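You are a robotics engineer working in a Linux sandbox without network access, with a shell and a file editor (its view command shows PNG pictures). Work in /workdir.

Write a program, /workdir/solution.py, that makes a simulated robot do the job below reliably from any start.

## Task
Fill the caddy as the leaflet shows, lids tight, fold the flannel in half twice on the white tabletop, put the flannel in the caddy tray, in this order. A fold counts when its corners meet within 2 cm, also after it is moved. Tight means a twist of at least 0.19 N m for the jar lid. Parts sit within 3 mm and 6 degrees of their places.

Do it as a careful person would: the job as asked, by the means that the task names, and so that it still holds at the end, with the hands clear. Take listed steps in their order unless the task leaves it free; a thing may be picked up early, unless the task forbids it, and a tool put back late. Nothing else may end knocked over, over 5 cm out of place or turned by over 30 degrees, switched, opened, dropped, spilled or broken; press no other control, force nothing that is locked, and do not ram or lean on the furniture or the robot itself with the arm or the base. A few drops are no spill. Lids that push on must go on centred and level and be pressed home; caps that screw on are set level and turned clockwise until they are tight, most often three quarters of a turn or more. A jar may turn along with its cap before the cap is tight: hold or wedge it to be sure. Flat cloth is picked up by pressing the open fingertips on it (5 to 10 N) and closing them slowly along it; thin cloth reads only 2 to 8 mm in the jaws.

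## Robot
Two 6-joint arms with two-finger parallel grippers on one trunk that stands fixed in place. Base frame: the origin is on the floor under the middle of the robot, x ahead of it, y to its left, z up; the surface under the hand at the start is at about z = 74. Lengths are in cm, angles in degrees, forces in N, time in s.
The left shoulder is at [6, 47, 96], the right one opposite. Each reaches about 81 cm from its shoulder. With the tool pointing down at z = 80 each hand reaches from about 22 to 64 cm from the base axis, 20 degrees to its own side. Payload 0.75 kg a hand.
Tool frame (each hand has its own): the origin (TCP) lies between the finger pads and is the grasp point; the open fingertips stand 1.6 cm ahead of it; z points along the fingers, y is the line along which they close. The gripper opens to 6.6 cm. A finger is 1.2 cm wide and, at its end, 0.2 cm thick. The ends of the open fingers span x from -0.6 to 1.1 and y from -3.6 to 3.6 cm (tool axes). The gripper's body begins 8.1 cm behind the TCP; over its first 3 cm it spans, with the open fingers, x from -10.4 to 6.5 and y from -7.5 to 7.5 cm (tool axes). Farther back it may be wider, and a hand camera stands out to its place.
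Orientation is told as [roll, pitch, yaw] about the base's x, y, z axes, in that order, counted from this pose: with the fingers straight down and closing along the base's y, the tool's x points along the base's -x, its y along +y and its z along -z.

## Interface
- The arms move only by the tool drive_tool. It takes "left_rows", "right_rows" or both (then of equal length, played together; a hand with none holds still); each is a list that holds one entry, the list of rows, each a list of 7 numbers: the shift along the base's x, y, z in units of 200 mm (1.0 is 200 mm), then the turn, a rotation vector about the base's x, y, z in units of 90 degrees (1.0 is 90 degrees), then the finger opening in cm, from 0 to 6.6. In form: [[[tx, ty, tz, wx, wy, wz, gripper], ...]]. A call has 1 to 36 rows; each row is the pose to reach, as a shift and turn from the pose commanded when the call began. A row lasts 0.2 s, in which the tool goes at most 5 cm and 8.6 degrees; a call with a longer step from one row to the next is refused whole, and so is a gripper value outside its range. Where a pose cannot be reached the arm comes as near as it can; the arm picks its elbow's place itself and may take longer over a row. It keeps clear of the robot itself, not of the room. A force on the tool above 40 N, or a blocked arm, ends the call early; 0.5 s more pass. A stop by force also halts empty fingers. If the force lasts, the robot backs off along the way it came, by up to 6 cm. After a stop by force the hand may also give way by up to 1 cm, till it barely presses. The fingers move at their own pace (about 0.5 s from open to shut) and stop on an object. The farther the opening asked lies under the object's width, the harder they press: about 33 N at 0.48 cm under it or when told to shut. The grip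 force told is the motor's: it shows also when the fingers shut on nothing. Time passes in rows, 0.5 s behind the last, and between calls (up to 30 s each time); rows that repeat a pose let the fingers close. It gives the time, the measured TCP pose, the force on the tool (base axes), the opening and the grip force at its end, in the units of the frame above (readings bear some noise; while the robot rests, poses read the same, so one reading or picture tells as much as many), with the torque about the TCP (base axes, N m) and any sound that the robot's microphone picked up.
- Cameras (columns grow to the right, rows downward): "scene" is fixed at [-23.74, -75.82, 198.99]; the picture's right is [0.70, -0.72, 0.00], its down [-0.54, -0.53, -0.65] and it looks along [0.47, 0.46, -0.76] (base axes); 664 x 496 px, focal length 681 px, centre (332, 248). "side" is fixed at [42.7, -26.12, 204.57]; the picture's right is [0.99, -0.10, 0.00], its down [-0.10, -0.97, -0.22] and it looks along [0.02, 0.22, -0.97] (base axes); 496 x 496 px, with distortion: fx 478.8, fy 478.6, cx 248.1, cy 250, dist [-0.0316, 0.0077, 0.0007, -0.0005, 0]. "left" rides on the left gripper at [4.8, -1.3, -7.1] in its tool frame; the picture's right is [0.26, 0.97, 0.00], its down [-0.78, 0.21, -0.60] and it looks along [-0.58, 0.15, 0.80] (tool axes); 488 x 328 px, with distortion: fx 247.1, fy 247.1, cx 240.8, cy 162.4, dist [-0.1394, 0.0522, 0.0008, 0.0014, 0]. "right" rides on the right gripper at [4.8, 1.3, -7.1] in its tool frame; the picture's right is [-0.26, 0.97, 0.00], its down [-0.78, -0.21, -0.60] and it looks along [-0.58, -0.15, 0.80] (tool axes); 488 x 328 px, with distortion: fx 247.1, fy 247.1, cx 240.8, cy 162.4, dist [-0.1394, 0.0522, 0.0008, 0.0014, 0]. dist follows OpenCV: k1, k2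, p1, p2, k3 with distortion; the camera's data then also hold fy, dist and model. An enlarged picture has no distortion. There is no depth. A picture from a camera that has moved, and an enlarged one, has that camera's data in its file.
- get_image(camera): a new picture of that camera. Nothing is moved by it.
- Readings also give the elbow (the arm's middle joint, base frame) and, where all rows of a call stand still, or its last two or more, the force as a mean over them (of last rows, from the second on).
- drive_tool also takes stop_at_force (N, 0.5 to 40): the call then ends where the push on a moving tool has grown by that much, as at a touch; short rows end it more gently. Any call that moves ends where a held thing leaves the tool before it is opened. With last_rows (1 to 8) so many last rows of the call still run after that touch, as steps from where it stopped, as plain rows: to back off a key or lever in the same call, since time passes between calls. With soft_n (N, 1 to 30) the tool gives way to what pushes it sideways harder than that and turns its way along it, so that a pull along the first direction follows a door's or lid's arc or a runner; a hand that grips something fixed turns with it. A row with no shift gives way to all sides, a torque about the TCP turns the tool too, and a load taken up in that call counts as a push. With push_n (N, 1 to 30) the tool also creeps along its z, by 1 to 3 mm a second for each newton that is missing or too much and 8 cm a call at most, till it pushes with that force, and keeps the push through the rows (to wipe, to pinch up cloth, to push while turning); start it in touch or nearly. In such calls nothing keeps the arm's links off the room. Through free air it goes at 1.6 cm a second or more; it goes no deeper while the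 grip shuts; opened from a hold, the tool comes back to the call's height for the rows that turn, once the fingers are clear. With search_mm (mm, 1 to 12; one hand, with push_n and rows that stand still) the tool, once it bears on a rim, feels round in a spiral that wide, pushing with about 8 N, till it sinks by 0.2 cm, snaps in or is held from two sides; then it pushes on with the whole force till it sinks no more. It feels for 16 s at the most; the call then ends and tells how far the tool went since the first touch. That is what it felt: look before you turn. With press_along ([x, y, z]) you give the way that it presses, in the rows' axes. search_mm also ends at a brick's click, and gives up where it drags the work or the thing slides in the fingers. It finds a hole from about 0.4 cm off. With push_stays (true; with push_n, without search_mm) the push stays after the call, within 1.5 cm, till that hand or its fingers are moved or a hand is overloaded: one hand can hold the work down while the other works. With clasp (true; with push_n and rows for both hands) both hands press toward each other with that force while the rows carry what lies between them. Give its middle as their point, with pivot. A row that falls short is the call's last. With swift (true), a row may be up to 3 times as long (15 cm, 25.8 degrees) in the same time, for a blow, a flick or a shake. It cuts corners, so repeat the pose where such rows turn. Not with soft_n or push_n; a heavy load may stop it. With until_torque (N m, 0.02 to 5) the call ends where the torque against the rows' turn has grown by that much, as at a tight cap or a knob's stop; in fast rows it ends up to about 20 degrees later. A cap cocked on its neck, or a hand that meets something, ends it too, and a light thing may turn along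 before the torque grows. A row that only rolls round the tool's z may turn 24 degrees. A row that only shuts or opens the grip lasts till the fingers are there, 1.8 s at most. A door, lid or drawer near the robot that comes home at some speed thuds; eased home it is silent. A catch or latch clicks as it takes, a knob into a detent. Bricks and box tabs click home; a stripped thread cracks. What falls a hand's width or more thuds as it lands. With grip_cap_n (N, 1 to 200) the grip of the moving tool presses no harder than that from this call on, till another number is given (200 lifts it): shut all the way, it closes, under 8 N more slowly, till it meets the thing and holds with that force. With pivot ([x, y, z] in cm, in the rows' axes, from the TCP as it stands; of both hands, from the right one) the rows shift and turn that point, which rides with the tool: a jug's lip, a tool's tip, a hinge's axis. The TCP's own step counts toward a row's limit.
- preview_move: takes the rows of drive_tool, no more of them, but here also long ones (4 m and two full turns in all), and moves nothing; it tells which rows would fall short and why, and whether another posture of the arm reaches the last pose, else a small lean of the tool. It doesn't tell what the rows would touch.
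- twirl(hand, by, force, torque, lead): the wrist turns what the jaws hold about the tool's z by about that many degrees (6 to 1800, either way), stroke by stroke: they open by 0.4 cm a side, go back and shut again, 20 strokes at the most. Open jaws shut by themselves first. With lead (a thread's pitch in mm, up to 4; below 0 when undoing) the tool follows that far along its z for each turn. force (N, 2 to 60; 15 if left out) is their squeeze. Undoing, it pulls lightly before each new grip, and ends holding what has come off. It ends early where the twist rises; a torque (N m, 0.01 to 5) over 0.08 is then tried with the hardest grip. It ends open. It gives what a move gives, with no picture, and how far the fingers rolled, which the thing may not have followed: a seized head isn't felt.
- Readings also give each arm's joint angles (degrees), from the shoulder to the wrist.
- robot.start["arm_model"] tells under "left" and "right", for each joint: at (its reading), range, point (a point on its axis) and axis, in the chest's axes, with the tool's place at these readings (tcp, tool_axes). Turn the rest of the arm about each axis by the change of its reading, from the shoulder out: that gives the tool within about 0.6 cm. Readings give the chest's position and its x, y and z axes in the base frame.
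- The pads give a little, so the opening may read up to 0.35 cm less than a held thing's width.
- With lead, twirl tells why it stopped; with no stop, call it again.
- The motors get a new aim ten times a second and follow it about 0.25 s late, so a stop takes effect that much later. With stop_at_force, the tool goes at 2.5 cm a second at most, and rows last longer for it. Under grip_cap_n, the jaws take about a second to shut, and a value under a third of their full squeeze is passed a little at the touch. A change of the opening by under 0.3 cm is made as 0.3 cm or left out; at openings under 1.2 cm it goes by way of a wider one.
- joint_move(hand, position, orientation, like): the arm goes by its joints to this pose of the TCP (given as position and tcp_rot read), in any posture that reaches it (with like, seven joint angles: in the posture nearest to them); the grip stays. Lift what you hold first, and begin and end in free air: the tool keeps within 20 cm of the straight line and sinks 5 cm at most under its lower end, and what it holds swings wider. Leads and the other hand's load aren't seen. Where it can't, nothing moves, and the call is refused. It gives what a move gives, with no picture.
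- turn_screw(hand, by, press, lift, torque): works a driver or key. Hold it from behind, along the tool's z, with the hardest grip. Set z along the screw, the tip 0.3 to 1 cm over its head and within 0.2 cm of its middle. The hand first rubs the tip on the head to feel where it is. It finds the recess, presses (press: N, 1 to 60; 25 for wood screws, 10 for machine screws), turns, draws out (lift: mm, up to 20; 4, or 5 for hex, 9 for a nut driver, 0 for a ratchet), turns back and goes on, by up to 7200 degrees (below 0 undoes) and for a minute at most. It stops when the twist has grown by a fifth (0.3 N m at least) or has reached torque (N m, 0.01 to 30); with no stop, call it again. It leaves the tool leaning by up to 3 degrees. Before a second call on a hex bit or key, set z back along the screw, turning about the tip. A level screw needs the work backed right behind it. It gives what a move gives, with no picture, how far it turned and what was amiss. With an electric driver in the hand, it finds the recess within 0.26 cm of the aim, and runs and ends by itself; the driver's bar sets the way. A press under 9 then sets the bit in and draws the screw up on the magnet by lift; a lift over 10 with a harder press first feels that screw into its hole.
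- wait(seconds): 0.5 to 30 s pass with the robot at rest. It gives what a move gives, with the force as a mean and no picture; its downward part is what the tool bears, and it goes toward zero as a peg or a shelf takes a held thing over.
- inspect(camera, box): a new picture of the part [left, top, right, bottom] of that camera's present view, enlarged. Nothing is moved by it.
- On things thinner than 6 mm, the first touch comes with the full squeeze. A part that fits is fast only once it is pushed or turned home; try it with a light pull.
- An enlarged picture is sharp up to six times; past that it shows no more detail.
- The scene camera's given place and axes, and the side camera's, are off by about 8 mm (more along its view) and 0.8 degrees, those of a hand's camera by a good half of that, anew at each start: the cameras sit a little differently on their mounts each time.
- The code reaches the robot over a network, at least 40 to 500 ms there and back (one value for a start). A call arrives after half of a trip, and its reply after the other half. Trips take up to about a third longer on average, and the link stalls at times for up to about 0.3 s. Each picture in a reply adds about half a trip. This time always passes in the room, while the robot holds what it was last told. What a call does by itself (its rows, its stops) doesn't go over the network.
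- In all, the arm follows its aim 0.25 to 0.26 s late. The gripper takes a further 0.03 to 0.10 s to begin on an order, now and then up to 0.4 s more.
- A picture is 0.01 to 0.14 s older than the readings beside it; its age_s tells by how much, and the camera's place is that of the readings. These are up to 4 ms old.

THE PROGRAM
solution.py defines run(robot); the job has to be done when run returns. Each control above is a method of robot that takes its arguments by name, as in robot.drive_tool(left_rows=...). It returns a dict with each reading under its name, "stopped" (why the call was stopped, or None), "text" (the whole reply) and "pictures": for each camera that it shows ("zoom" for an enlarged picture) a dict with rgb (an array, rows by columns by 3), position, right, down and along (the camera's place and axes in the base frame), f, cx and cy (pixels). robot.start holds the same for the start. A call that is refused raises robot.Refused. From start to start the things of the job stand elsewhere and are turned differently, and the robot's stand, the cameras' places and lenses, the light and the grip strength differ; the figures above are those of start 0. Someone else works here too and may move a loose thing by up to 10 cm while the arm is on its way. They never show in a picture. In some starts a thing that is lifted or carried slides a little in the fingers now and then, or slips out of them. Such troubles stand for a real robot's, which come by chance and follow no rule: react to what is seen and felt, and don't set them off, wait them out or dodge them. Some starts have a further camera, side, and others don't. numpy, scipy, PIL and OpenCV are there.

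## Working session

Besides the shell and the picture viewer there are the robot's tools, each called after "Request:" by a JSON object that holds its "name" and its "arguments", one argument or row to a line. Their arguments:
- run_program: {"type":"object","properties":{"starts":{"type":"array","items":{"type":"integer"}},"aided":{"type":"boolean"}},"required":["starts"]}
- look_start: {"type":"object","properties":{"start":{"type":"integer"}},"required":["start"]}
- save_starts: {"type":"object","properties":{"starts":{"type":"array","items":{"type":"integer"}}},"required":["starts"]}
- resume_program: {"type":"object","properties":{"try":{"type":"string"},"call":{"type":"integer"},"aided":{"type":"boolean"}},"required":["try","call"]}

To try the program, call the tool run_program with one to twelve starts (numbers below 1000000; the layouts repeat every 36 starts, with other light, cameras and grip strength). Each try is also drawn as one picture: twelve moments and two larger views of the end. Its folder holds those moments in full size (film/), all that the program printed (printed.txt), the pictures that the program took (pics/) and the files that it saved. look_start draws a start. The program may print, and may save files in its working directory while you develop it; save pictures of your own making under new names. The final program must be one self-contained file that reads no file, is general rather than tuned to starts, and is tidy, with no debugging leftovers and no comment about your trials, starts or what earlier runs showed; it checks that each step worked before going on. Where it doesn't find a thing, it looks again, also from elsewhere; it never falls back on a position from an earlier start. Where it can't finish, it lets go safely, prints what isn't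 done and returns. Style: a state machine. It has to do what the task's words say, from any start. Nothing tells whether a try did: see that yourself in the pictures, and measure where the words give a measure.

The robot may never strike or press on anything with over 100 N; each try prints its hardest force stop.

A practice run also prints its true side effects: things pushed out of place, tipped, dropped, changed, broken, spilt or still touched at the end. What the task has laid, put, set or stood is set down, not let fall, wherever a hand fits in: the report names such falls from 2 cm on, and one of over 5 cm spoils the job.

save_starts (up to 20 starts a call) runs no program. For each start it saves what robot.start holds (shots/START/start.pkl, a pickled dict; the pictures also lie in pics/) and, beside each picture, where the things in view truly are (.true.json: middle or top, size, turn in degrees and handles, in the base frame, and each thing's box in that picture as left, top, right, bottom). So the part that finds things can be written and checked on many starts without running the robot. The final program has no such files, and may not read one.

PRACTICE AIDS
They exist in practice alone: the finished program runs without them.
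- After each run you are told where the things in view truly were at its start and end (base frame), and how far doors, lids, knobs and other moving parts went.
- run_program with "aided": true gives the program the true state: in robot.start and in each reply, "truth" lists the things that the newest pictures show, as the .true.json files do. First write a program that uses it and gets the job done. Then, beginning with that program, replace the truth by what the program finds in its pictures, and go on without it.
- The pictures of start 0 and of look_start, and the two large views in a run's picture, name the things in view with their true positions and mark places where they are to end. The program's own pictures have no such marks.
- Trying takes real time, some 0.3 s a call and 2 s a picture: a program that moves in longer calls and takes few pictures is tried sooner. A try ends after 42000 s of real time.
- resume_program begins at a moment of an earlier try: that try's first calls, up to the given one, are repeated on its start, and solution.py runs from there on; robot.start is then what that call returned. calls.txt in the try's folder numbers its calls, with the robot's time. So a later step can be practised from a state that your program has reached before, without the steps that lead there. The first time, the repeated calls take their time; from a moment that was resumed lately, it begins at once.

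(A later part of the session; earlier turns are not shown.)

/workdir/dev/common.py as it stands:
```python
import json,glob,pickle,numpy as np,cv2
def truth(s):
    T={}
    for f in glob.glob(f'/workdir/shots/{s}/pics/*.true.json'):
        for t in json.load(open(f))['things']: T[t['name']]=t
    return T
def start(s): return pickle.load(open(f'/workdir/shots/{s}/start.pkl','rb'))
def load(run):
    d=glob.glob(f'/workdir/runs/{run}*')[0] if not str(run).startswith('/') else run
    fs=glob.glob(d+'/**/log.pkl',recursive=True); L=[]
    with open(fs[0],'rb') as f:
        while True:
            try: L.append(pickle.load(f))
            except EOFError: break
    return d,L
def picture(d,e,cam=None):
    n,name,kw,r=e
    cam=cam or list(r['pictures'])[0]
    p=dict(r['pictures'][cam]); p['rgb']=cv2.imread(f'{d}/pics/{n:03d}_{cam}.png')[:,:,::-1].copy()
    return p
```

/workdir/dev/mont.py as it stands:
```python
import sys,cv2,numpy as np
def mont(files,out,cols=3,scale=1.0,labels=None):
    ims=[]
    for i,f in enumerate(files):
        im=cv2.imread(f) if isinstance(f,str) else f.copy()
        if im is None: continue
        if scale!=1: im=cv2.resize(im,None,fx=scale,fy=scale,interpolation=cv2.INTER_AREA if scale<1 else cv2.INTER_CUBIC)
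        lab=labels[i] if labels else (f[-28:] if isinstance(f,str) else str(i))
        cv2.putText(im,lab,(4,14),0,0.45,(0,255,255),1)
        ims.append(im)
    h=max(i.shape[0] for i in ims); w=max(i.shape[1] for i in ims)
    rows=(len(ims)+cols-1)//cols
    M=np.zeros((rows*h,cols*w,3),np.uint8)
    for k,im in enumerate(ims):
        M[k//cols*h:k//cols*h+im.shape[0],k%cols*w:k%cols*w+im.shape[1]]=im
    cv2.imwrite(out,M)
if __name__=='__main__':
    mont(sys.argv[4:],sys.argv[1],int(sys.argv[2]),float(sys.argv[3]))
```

View /workdir/view/a.png

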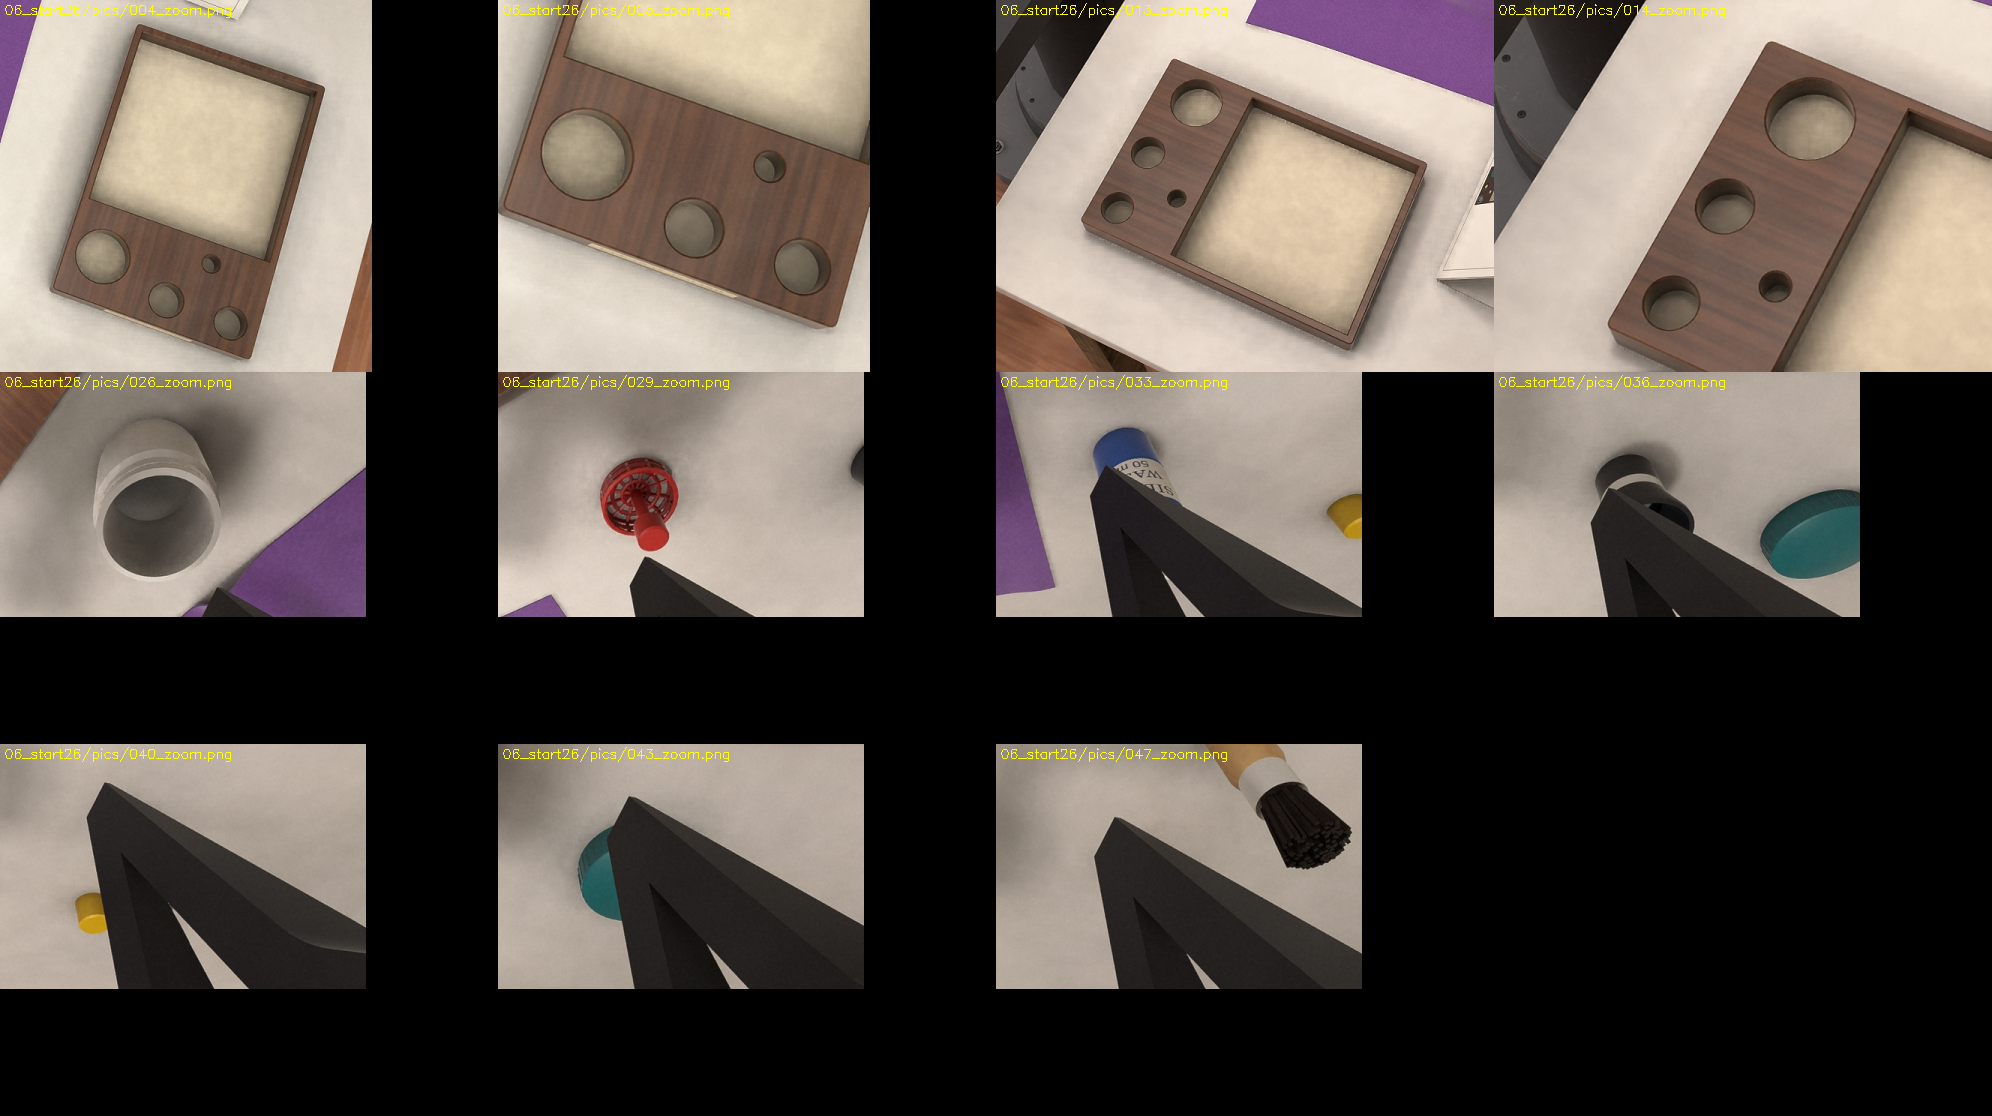

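```bash
cd /workdir; df -h . | tail -1; python3 - <<'E'
import re
s=open('dev/common.py').read()
s=s[:s.index('def load(run)')]
s+='''
import os
def load(run):
    """returns dir, list of (n,name,kw,reply); each picture dict has 'file'"""
    d=sorted(glob.glob(f'/workdir/runs/{run}'))[0] if not str(run).startswith('/') else run
    L=[]
    with open(d+'/log.pkl','rb') as f:
        while True:
            try: L.append(pickle.load(f))
            except (EOFError,pickle.UnpicklingError): break
    files=sorted(glob.glob(d+'/pics/*.png'),key=lambda f:int(os.path.basename(f).split('_')[0]))
    by={}
    for f in files: by.setdefault(os.path.basename(f)[:-4].split('_')[1],[]).append(f)
    for e in L:
        for c,p in e[3].get('pictures',{}).items():
            if by.get(c): p['file']=by[c].pop(0)
    return d,L
def picture(e,cam=None):
    r=e[3]; cam=cam or list(r['pictures'])[0]
    p=dict(r['pictures'][cam]); p['rgb']=cv2.imread(p['file'])[:,:,::-1].copy()
    return p
def truths(L):
    T={}
    for e in L:
        for t in e[3].get('truth') or []: T[t['name']]=t
    return T
'''
open('dev/common.py','w').write(s)
E
cat > dev/rect.py <<'E'
import sys; sys.path.insert(0,'/workdir/dev')
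from common import *
d,L=load('006_start26'); T=truths(L)
Z=[e for e in L if e[1]=='inspect']
def proj(p,P):
    D=P-p['position']; z=D@p['along']; return np.stack([p['cx']+p['f']*(D@p['right'])/z,p['cy']+p['f']*(D@p['down'])/z],-1)
c=np.array(T['caddy']['centre']); y=np.radians(T['caddy']['yaw'])
ex=np.array([np.cos(y),np.sin(y),0]); ey=np.array([-np.sin(y),np.cos(y),0])
outs=[]
for k in (1,10):
    p=picture(Z[k]); S=40
    X,Y=np.meshgrid(np.arange(-13*S,13*S)/S,np.arange(0,-18*S,-1)/S)
    P=c+[0,0,1.5]+X[...,None]*ex+Y[...,None]*ey
    uv=proj(p,P).astype(np.float32)
    im=cv2.remap(p['rgb'][:,:,::-1],uv[...,0],uv[...,1],cv2.INTER_CUBIC)
    im=(255*(im/255.)**0.6).astype(np.uint8)
    outs.append(im)
cv2.imwrite('/workdir/view/a.png',np.vstack(outs))
E
python3 dev/rect.py
```

```text
/dev/vda        252G  1.7G   80G   2% /
```

View /workdir/view/a.png

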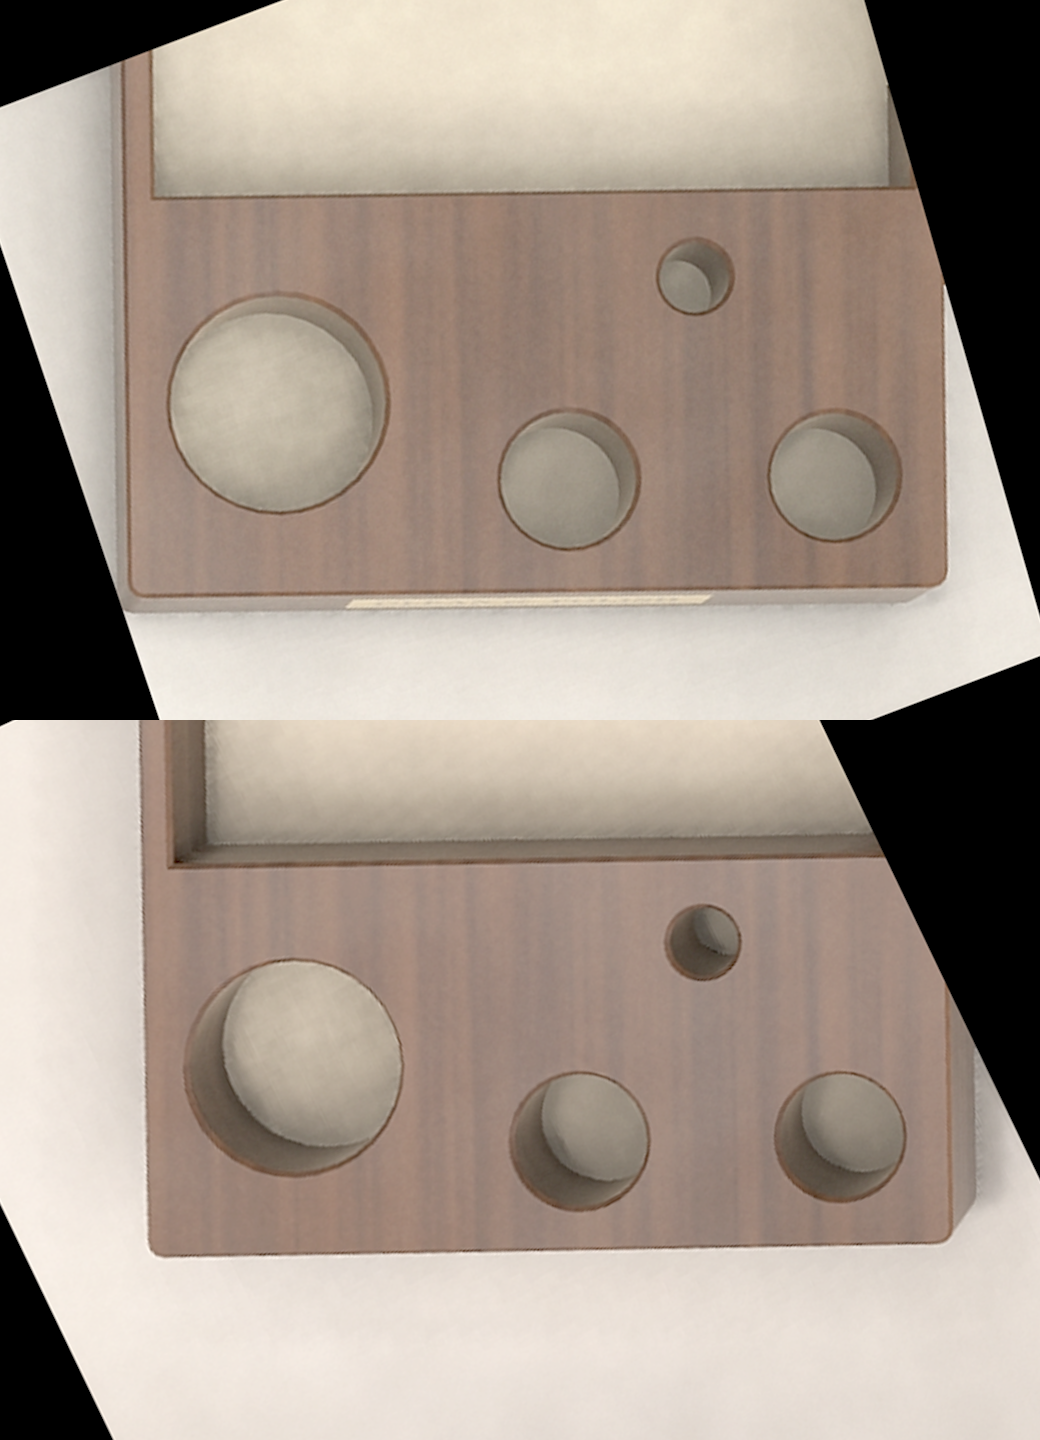

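```bash
cd /workdir; cat > dev/pnp0.py <<'E'
import sys; sys.path.insert(0,'/workdir/dev')
from common import *
from scipy.spatial.transform import Rotation as Rot
from scipy.optimize import least_squares
def frame(R=None,t=(0,0,0)):
    M=np.eye(4); M[:3,3]=t
    if R is not None: M[:3,:3]=R
    return M
def twist(x): return frame(Rot.from_rotvec(x[3:6]).as_matrix(),x[:3])
def app(M,P): return P@M[:3,:3].T+M[:3,3]
inv=np.linalg.inv
def campose(p):
    R=np.stack([p['right'],p['down'],p['along']],1); u,_,v=np.linalg.svd(R); return frame(u@v,p['position'])
def proj(p,P):
    z=np.maximum(P[...,2],0.3); x=P[...,0]/z; y=P[...,1]/z
    if 'dist' in p:
        k1,k2,p1,p2,k3=p['dist']; r=x*x+y*y; s=1+r*(k1+r*k2)
        x,y=x*s+2*p1*x*y+p2*(r+2*x*x),y*s+p1*(r+2*y*y)+2*p2*x*y
    return np.stack([p['cx']+p['f']*x-0.5,p['cy']+p.get('fy',p['f'])*y-0.5],-1)
G0=np.array([-6.41,-10,2.7, .8,-12,1.7, 7.43,-12,1.6, 4,-7,.9, .8,.8,.8,.8, 9.5,-4.9,14.1,.8,2.96])
def model(eye,G,keep=None):
    P=[];N=[];V=[];top=G[20]
    def at(p,z): return eye[:2]+(p[:,:2]-eye[:2])*((z-eye[2])/(p[:,2:]-eye[2]))
    def rect(x0,x1,y0,y1):
        pts=[];ns=[]
        for a,b,n in (((x0,y0),(x1,y0),(0,-1)),((x1,y0),(x1,y1),(1,0)),((x1,y1),(x0,y1),(0,1)),((x0,y1),(x0,y0),(-1,0))):
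            t=np.linspace(.04,.96,28)[:,None]; pts.append(np.array(a)*(1-t)+np.array(b)*t); ns.append(np.tile(n,(28,1)))
        return np.vstack(pts),np.vstack(ns).astype(float)
    p,n=rect(-10.2,10.2,-14.8,14.8); front=((eye[:2]-p)*n).sum(1)>0
    P.append(np.c_[p,np.where(front,0,top)]); N.append(n); V.append(np.ones(len(p),bool))
    p,n=rect(-G[16],G[16],G[17],G[18]); n=-n; front=((eye[:2]-p)*n).sum(1)>0
    q=np.c_[p,np.where(front,G[19],top)]; o=np.where(front[:,None],at(q,top),at(q,G[19]))
    P.append(q);N.append(n);V.append((abs(o[:,0])<G[16])&(o[:,1]>G[17])&(o[:,1]<G[18]))
    for h in range(4):
        c=G[3*h:3*h+2]; r=G[3*h+2]; a=np.linspace(0,2*np.pi,[48,32,32,16][h],endpoint=False); n=-np.c_[np.cos(a),np.sin(a)]
        for z,z2 in ((top,G[12+h]),(G[12+h],top)):
            q=np.c_[c-n*r,np.full(len(a),z)]; P.append(q);N.append(n);V.append(np.linalg.norm(at(q,z2)-c,axis=1)<r-0.1)
    P=np.vstack(P);N=np.vstack(N);V=np.concatenate(V)
    return P,np.c_[-N[:,1],N[:,0],0*N[:,0]],np.c_[N,0*N[:,0]],V
def samples(p,M,G):
    P,Tn,N,V=model(inv(M)[:3,3],G); C=app(M,P); uv=proj(p,C); t=proj(p,app(M,P+.02*Tn))-uv; t/=np.linalg.norm(t,axis=1)[:,None]
    n=np.c_[t[:,1],-t[:,0]]; s=np.sign(((proj(p,app(M,P+.02*N))-uv)*n).sum(1)); n*=s[:,None]
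    H,W=p['rgb'].shape[:2]; V=V&(C[:,2]>2)&(uv[:,0]>3)&(uv[:,0]<W-4)&(uv[:,1]>3)&(uv[:,1]<H-4)
    return P,uv,n,V
def prep(p):
    im=cv2.GaussianBlur(p['rgb'].astype(np.float32),(0,0),0.8); g=im[...,1]
    sel=(g>np.percentile(g,75))&(g<250); wb=np.median(im[sel&(im[...,2]/ (im[...,0]+1)>np.percentile((im[...,2]/(im[...,0]+1))[sel],60))],0)
    p['im']=im/wb; i=p['im']; lr=np.log((i[...,0]+.02)/(i[...,1]+.02))
    p['wood']=np.clip((lr-.1)/.1,0,1)*np.clip((.55-i[...,1])/.1,0,1); p['light']=np.clip((.2-lr)/.1,0,1)*np.clip((i[...,1]-.25)/.1,0,1)
def samp(im,xy): xy=xy.astype(np.float32); return cv2.remap(im,xy[...,0],xy[...,1],cv2.INTER_LINEAR,borderMode=cv2.BORDER_CONSTANT)
def measure(p,uv,n,rng):
    off=np.arange(-rng-3,rng+3.1,.5); xy=uv[:,None]+off[None,:,None]*n[:,None]
    g=samp(p['im'][...,1],xy); w=samp(p['wood'],xy); l=samp(p['light'],xy)
    d=g[:,8:-4]-g[:,4:-8]; sc=np.maximum(d,0)*w[:,:-12]*l[:,12:]; o=off[6:-6]
    k=np.argmax(np.minimum(sc,.15)*np.exp(-.5*(o/rng)**2)+.05*sc,1); i=np.arange(len(k))
    for _ in range(4):
        k=np.clip(k,1,len(o)-2); k=k+(d[i,k+1]>d[i,k])*1-((d[i,k-1]>d[i,k])&(d[i,k+1]<=d[i,k]))*1
    k=np.clip(k,1,len(o)-2)
    a,b,c=d[i,k-1],d[i,k],d[i,k+1]; fr=np.clip(.5*(a-c)/np.minimum(a-2*b+c,-1e-6),-1,1)
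    return o[k]+.5*fr, sc[i,k]>.03
def fit(p,M,G=G0,coarse=40):
    prep(p)
    if coarse:
        P,uv,n,V=samples(p,M,G); sh=np.stack(np.meshgrid(*[np.arange(-coarse,coarse+1,2)]*2),-1).reshape(-1,2)
        W=cv2.GaussianBlur(p['wood'],(0,0),2); B=cv2.GaussianBlur(p['light'],(0,0),2)
        sc=(samp(W,(uv-4*n)[V][None]+sh[:,None])*samp(B,(uv+4*n)[V][None]+sh[:,None])).sum(1); b=sh[sc.argmax()]
        M=twist([0,0,0,-b[1]/p['f'],b[0]/p['f'],0])@M
    for rng in (14,10,7,4,3,2,2):
        P,uv,n,V=samples(p,M,G); o,ok=measure(p,uv,n,rng); ok&=V; tg=uv+o[:,None]*n
        f=lambda x:((proj(p,app(twist(x)@M,P[ok]))-tg[ok])*n[ok]).sum(1)
        r=least_squares(f,np.zeros(6),loss='cauchy',f_scale=rng/5,x_scale=[1,1,1,.03,.03,.03],max_nfev=15); M=twist(r.x)@M
    return M,(ok,tg,n),np.median(abs(f(np.zeros(6))))
def caddy_pose(T): c=T['caddy']; return frame(Rot.from_euler('z',c['yaw'],degrees=True).as_matrix(),np.array(c['centre'])-[0,0,1.5])
if __name__=='__main__':
    obs=[]
    d,L=load('006_start26'); C=caddy_pose(truths(L)); Z=[e for e in L if e[1]=='inspect']
    for k in (0,1,9,10):
        p=picture(Z[k]); M,o,r=fit(p,inv(campose(p))@C,coarse=60); obs.append((p,M,o)); print(k,o[0].sum(),r)
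    for run in ('005_start0','005_start3','005_start13'):
        d,L=load(run); C=caddy_pose(truths(L)); out=[]
        for i,e in enumerate(L):
            if e[1]=='get_image' and 'right' in e[3]['pictures']:
                p=picture(e); M,o,r=fit(p,inv(campose(p))@C); E=C@inv(M); Rd=campose(p)
                out.append((L[i-1][3],Rd,E,r,o[0].sum()))
                if r<.3 and i%3==0: obs.append((p,M,o))
                if run=='005_start0': print(o[0].sum(),round(r,2),(E[:3,3]-Rd[:3,3]).round(2),Rot.from_matrix(E[:3,:3]@Rd[:3,:3].T).as_rotvec(degrees=True).round(2))
        pickle.dump((L[0][3]['arm_model'],out),open(d+'/pnp.pkl','wb'))
    def f(x):
        G=x[:21]; R=[]
        for j,(p,M,(ok,tg,n)) in enumerate(obs):
            P=model(inv(M)[:3,3],G)[0]; R.append(((proj(p,app(twist(x[21+6*j:27+6*j])@M,P[ok]))-tg[ok])*n[ok]).sum(1))
        return np.concatenate(R+[(G-G0)*.1])
    r=least_squares(f,np.r_[G0,np.zeros(6*len(obs))],loss='soft_l1',f_scale=.3,max_nfev=12); print(r.x[:21].round(3),np.median(abs(r.fun)),len(obs))
E
time python3 dev/pnp0.py
```

```text
0 280 0.7023530952042459
1 94 0.18324444940335044
9 240 0.20526173157660194
10 114 0.17087704004170806
197 0.18 [-0.49 -0.55  0.09] [-1.81 -0.65  1.68]
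177 0.19 [-0.24 -0.71  0.05] [-1.67 -0.66  1.87]
173 0.18 [-0.25 -0.67  0.06] [-1.78 -0.68  1.79]
164 0.17 [-0.24 -0.67  0.06] [-1.74 -0.68  1.87]
149 0.14 [ 0.34 -0.39  0.48] [-1.45 -0.99  1.85]
202 0.27 [-0.22 -0.53  0.1 ] [-1.85 -1.19  1.75]
187 0.27 [-0.48  0.11 -0.05] [-2.13 -1.14  1.42]
207 0.24 [-0.73  0.55 -0.18] [-2.66 -1.46  1.45]
216 0.2 [-0.73  0.52 -0.16] [-2.51 -1.51  1.4 ]
212 0.23 [-0.68  0.44 -0.12] [-2.37 -1.39  1.47]
178 0.27 [-0.59 -0.55 -0.02] [-1.56 -1.48  2.24]
195 0.24 [ 0.17 -0.58  0.36] [-1.46 -0.84  1.98]
172 0.15 [ 0.44 -0.21  0.39] [-1.9  -0.81  1.79]
165 0.2 [ 0.43 -0.58  0.22] [-1.61 -0.37  1.73]
158 0.17 [ 0.38 -0.53  0.24] [-1.72 -0.47  1.7 ]
159 0.19 [ 0.39 -0.58  0.25] [-1.67 -0.45  1.57]
172 0.17 [-0.17 -0.16  0.08] [-2.33 -0.66  1.29]
199 0.23 [-0.63 -0.12 -0.15] [-1.88 -1.49  1.84]
242 0.21 [-0.24 -0.71  0.07] [-1.9  -0.69  1.56]
185 0.21 [ 0.22 -0.77  0.1 ] [-1.24 -0.65  1.8 ]
174 0.21 [ 0.23 -0.59  0.18] [-1.63 -0.6   1.8 ]
181 0.22 [ 0.26 -0.75  0.11] [-1.28 -0.59  1.95]
238 0.26 [-0.06 -0.84  0.17] [-1.61 -0.73  1.79]
194 0.23 [-0.44 -0.25 -0.05] [-2.1  -1.34  1.54]
[ -6.395  -9.999   2.648   0.8   -11.993   1.645   7.396 -12.      1.536
   3.991  -7.02    0.834  -1.17   -1.155  -1.167  -1.163   9.402  -4.802
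  13.973  -1.186   0.838] 0.1307501381830869 28
real	0m28.902s
user	0m30.015s
sys	0m0.404s
```

```bash
cd /workdir; cat > dev/t1.py <<'E'
from pnp0 import *
from mont import mont
G=np.array([-6.4,-10,2.65, .8,-12,1.65, 7.4,-12,1.54, 4,-7,.84, .95,.95,.95,.95, 9.4,-4.8,14.,.95,2.96])
def draw(p,M,o,S=2):
    im=cv2.resize(p['rgb'][:,:,::-1],None,fx=S,fy=S,interpolation=cv2.INTER_CUBIC); P,uv,n,V=samples(p,M,G)
    for q in uv[V]: cv2.circle(im,tuple(np.round((q+.5)*S-.5).astype(int)),1,(0,255,0),-1)
    for q in o[1][o[0]]: cv2.circle(im,tuple(np.round((q+.5)*S-.5).astype(int)),1,(0,0,255),-1)
    return im
ims=[]
d,L=load('006_start26'); C=caddy_pose(truths(L)); Z=[e for e in L if e[1]=='inspect']
for k in (0,9):
    p=picture(Z[k]); M,o,r=fit(p,inv(campose(p))@C,G,coarse=60); ims.append(draw(p,M,o)[:,:1000] if k==0 else draw(p,M,o)[:,200:1200]); print(r)
mont(ims,'/workdir/view/a.png',2)
E
cd dev; python3 t1.py
```

```text
0.11074139561712504
0.11208271423725863
```

View /workdir/view/a.png

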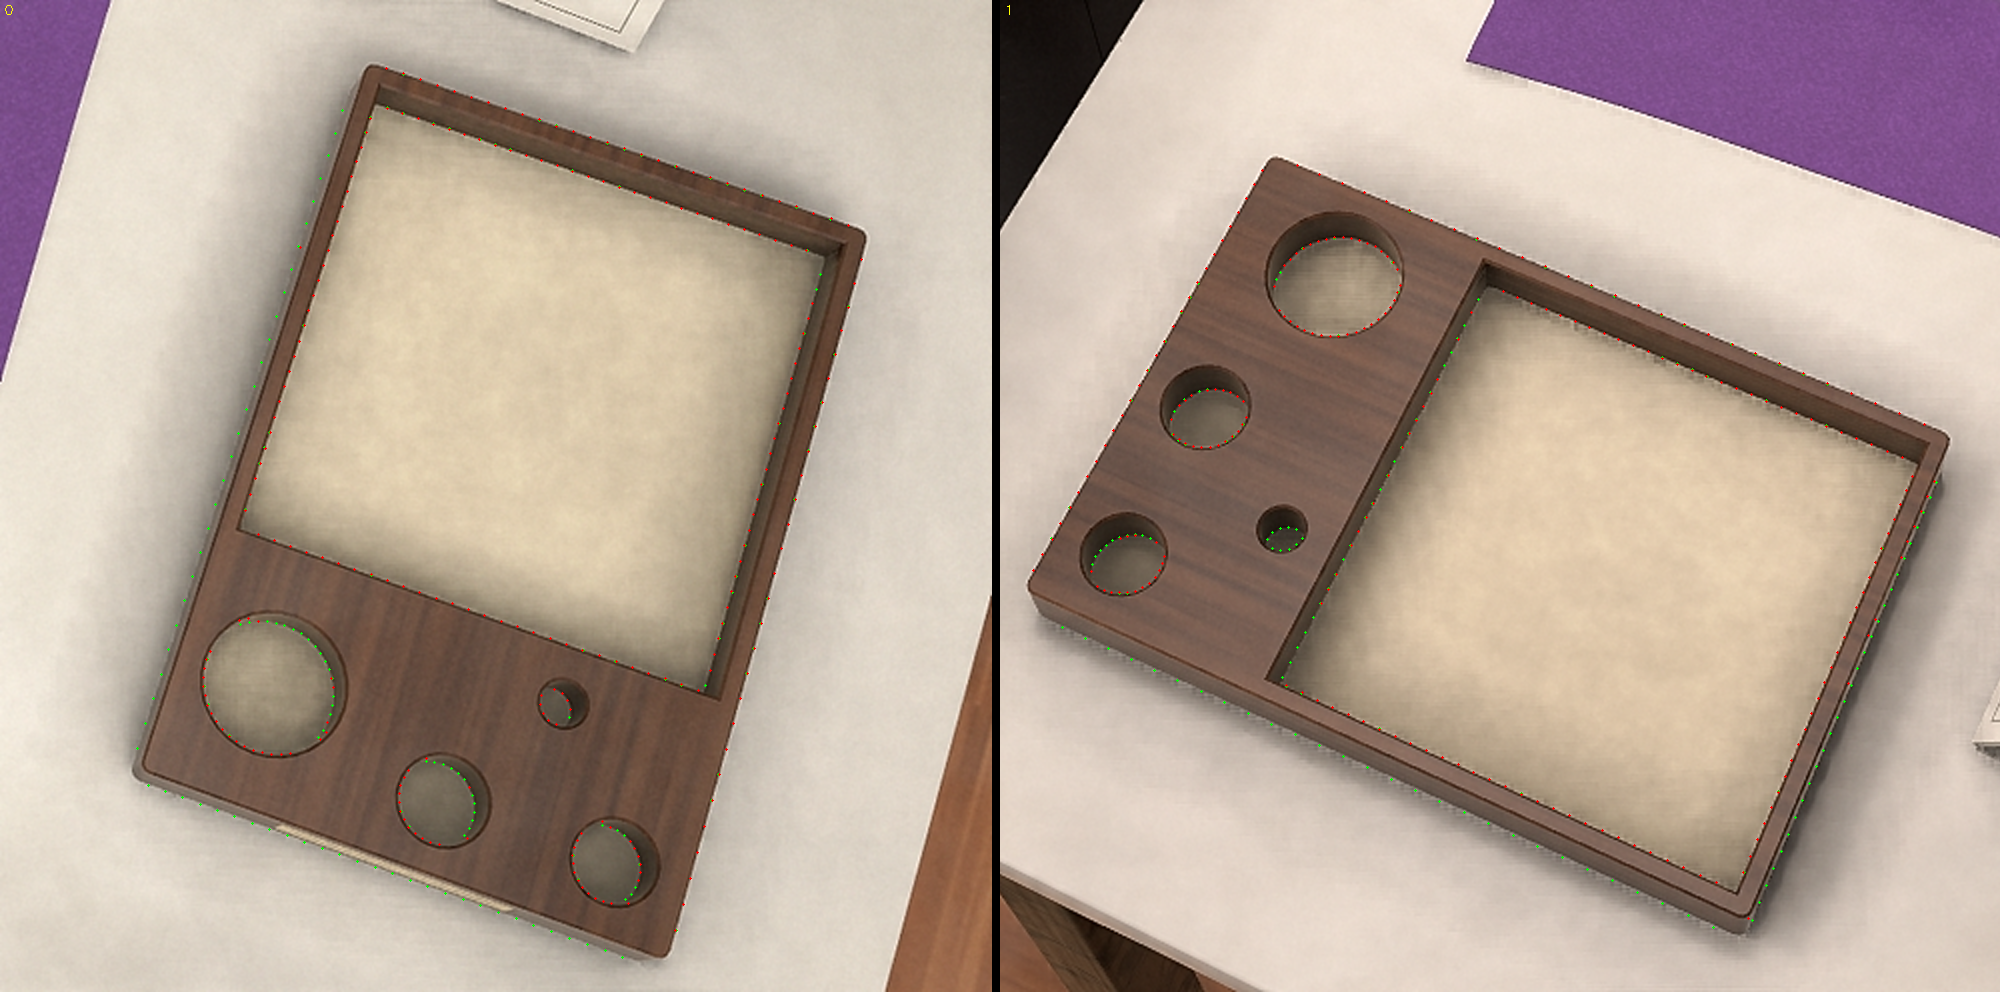

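```bash
cd /workdir/dev; sed -i 's/^G0=.*/G0=np.array([-6.4,-10,2.65, .8,-12,1.65, 7.4,-12,1.54, 4,-7,.84, .95,.95,.95,.95, 9.4,-4.8,14.,.95,2.96])/; s/N.append(n); V.append(np.ones(len(p),bool))/N.append(n); V.append(~front)/' pnp0.py; python3 pnp0.py | tail -3
cat > kin0.py <<'E'
from pnp0 import *
R0=np.diag([-1.,1,-1])
def rpy(r): return Rot.from_euler('xyz',r,degrees=True).as_matrix()@R0
def Rz(a): c,s=np.cos(a),np.sin(a); return np.array([[c,-s,0],[s,c,0],[0,0,1]])
def Ry(a): c,s=np.cos(a),np.sin(a); return np.array([[c,0,s],[0,1,0],[-s,0,c]])
def Rx(a): c,s=np.cos(a),np.sin(a); return np.array([[1,0,0],[0,c,-s],[0,s,c]])
TOOL=np.array([[0,0,1],[0,1,0],[-1,0,0.]])
def chain(q,sh,dl=np.zeros(4)):
    R=Rz(q[0]); a=[np.array([0,0,1.]),R[:,1]]; p=[sh,sh]; R=R@Ry(q[1]); e=sh+R@[6+dl[0],0,30+dl[1]]; a.append(R[:,1]); p.append(e)
    R=R@Ry(q[2]-np.pi/2); w=e+R@[30+dl[2],0,0]; a.append(R[:,0]); p.append(w); R=R@Rx(q[3]); a.append(R[:,1]); p.append(w); R=R@Ry(q[4]); a.append(R[:,0]); p.append(w); R=R@Rx(q[5])
    return frame(R@TOOL,w+R@[19.97+dl[3],0,0]),np.array(a),np.array(p)
def ik(M,sh,q0):
    f=lambda q:(lambda E:np.r_[E[:3,3]-M[:3,3],30*Rot.from_matrix(E[:3,:3]@M[:3,:3].T).as_rotvec()])(chain(q,sh)[0])
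    return least_squares(f,q0).x
def grav(q,sh):
    M,a,p=chain(q,sh); ms=[(0.8,(p[1]+p[2])/2,1),(0.8,p[2]*.5+p[3]*.5,2),(0.9,p[4]+M[:3,2]*9-M[:3,0]*1.5,5)]
    t=np.zeros(6)
    for m,c,k in ms:
        for j in range(k+1): t[j]+=a[j]@np.cross((c-p[j])/100,[0,0,-9.81*m])
    return t
if __name__=='__main__':
  np.set_printoptions(precision=2,suppress=True,linewidth=160)
  for run in ('005_start0','005_start3','005_start13'):
    am,out=pickle.load(open(f'../runs/{run}/pnp.pkl','rb')); sh=np.array([6,-47,96.]); D=[]
    for r,Rd,E,res,cnt in out:
        if res>.3: continue
        M=frame(rpy(r['right_tcp_rot']),r['right_position']); qr=np.radians(np.delete(r['right_joint angles'],2)); q=ik(M,sh,qr)
        J=chain(q,sh); F=np.array(r['right_contact_force']); Mo=np.array(r['right_moment'])
        tau=np.array([J[1][j]@(np.cross((M[:3,3]-J[2][j])/100,F)+Mo) for j in range(6)])
        D.append((q,inv(M)@Rd,E,grav(q,sh),tau,np.degrees(q-qr)))
    print(run,len(D),np.mean([d[5] for d in D],0),np.std([d[5] for d in D],0))
    mount=D[0][1]
    for mode in ('off','off+g','off+g+tau','off+g+dl'):
        def f(x):
            R=[]
            for q,_,E,g,tau,_ in D:
                qq=q+np.radians(x[:6]+x[15:21]*g*('g' in mode)+x[21:27]*np.tanh(tau/np.array([.5,1,1,.2,.2,.1]))*('tau' in mode))
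                W=twist(np.r_[x[12:14],0,0,0,np.radians(x[14])])@E
                e=inv(chain(qq,sh,x[27:31]*('dl' in mode))[0]@mount@twist(np.r_[x[6:9],np.radians(x[9:12])]))@W
                rv=Rot.from_matrix(e[:3,:3]).as_rotvec(); R.append(np.r_[e[:3,3]+np.cross(rv,[0,0,22]),np.degrees(rv)*.3])
            return np.r_[np.concatenate(R),x*np.r_[[.01]*6,[.02]*3,[.05]*3,.1,.1,.1,[.02]*12,[.05]*4]]
        r=least_squares(f,np.zeros(31)); e=r.fun[:6*len(D)].reshape(-1,6)
        print(' ',mode,'rms cm',e[:,:3].std(0),'deg',e[:,3:].std(0)/.3,'off',r.x[:6],'mount',r.x[6:12],'cad',r.x[12:15]); print('      g',r.x[15:21],'tau',r.x[21:27],'dl',r.x[27:])
E
python3 kin0.py
```

```text
[ -6.402  -9.993   2.652   0.794 -11.991   1.652   7.394 -11.994   1.542
   3.998  -7.001   0.835   0.934   0.948   0.953   0.979   9.393  -4.783
  13.979   0.938   2.957] 0.10712175025520233 28
005_start0 24 [ 0.02 -0.1   0.13  0.01 -0.06  0.03] [0.03 0.04 0.05 0.05 0.04 0.04]
  off rms cm [0.03 0.03 0.02] deg [0.11 0.09 0.07] off [ 0.78 -0.13  0.56 -2.3  -0.25  0.02] mount [-0.37 -0.14 -0.43 -0.15  0.07  0.06] cad [-0.14 -0.02 -0.12]
      g [0. 0. 0. 0. 0. 0.] tau [0. 0. 0. 0. 0. 0.] dl [0. 0. 0. 0.]
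  off+g rms cm [0.03 0.03 0.02] deg [0.12 0.09 0.07] off [ 0.78 -0.38  1.21 -2.3  -0.38  0.08] mount [-0.38 -0.13 -0.46 -0.14  0.07  0.06] cad [-0.19 -0.02 -0.17]
      g [ 0.    0.02 -0.12 -0.26 -0.11 -1.12] tau [0. 0. 0. 0. 0. 0.] dl [0. 0. 0. 0.]
  off+g+tau rms cm [0.03 0.03 0.02] deg [0.11 0.09 0.06] off [ 0.78 -0.41  1.23 -2.3  -0.35  0.08] mount [-0.38 -0.14 -0.45 -0.13  0.07  0.06] cad [-0.2  -0.01 -0.17]
      g [-0.    0.02 -0.12 -0.27 -0.06 -1.13] tau [ 0.01  0.01  0.01  0.02 -0.01 -0.07] dl [0. 0. 0. 0.]
  off+g+dl rms cm [0.03 0.02 0.02] deg [0.11 0.09 0.07] off [ 0.77  0.12  1.13 -2.3  -0.4   0.1 ] mount [-0.38 -0.18 -0.4  -0.15  0.07  0.06] cad [-0.24 -0.03 -0.21]
      g [-0.   -0.01 -0.18 -0.06 -0.09 -1.  ] tau [-0. -0.  0.  0.  0.  0.] dl [-0.07  0.04 -0.17 -0.03]
005_start3 24 [ 0.01 -0.08  0.11  0.02 -0.05  0.06] [0.04 0.03 0.04 0.05 0.04 0.06]
  off rms cm [0.03 0.03 0.02] deg [0.12 0.12 0.05] off [-1.62 -0.12 -0.11  3.45  1.83 -2.84] mount [-0.16  0.35 -0.28 -0.39  0.15 -0.03] cad [-0.32  0.13 -0.23]
      g [0. 0. 0. 0. 0. 0.] tau [0. 0. 0. 0. 0. 0.] dl [0. 0. 0. 0.]
  off+g rms cm [0.03 0.03 0.02] deg [0.13 0.12 0.05] off [-1.63 -0.13 -0.15  3.45  1.95 -2.85] mount [-0.15  0.33 -0.23 -0.4   0.15 -0.03] cad [-0.31  0.14 -0.22]
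      g [ 0.    0.   -0.02  0.25  0.33 -1.03] tau [0. 0. 0. 0. 0. 0.] dl [0. 0. 0. 0.]
  off+g+tau rms cm [0.03 0.03 0.02] deg [0.12 0.12 0.05] off [-1.64 -0.1  -0.11  3.46  1.97 -2.86] mount [-0.15  0.32 -0.22 -0.4   0.14 -0.03] cad [-0.3   0.14 -0.21]
      g [ 0.   -0.   -0.04  0.22  0.37 -1.1 ] tau [-0.    0.03 -0.01  0.01  0.01  0.  ] dl [0. 0. 0. 0.]
  off+g+dl rms cm [0.03 0.02 0.02] deg [0.12 0.12 0.05] off [-1.62 -0.45 -0.25  3.45  1.98 -2.87] mount [-0.15  0.33 -0.22 -0.39  0.15 -0.03] cad [-0.26  0.15 -0.18]
      g [-0.    0.03  0.05  0.02  0.31 -1.16] tau [ 0.  0. -0.  0.  0.  0.] dl [-0.02 -0.03  0.18 -0.06]
005_start13 24 [ 0.01 -0.09  0.11 -0.   -0.06  0.05] [0.03 0.03 0.04 0.05 0.04 0.05]
  off rms cm [0.03 0.02 0.07] deg [0.09 0.11 0.08] off [-1.    0.03 -0.42  2.83  1.97  0.47] mount [-0.04  0.02 -0.08 -0.23  0.1   0.1 ] cad [-0.41  0.39 -0.28]
      g [0. 0. 0. 0. 0. 0.] tau [0. 0. 0. 0. 0. 0.] dl [0. 0. 0. 0.]
  off+g rms cm [0.03 0.02 0.07] deg [0.09 0.11 0.09] off [-1.02 -0.36 -0.04  2.84  1.99  0.5 ] mount [-0.04 -0.02 -0.03 -0.23  0.1   0.1 ] cad [-0.47  0.37 -0.33]
      g [-0.    0.03 -0.06  0.27  0.13 -0.13] tau [0. 0. 0. 0. 0. 0.] dl [0. 0. 0. 0.]
  off+g+tau rms cm [0.03 0.02 0.06] deg [0.08 0.11 0.09] off [-1.04 -0.48 -0.08  2.82  2.11  0.49] mount [-0.04 -0.05  0.02 -0.23  0.11  0.11] cad [-0.47  0.36 -0.34]
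      g [ 0.    0.04 -0.06  0.38  0.13 -0.36] tau [-0.01 -0.01  0.02 -0.01 -0.07 -0.17] dl [0. 0. 0. 0.]
  off+g+dl rms cm [0.04 0.02 0.06] deg [0.08 0.11 0.09] off [-0.94 -0.38 -0.31  2.83  1.99  0.5 ] mount [-0.02 -0.05  0.06 -0.23  0.1   0.1 ] cad [-0.39  0.46 -0.26]
      g [-0.    0.03  0.03  0.3  -0.03 -0.09] tau [-0. -0.  0. -0.  0. -0.] dl [0.03 0.16 0.12 0.01]
```

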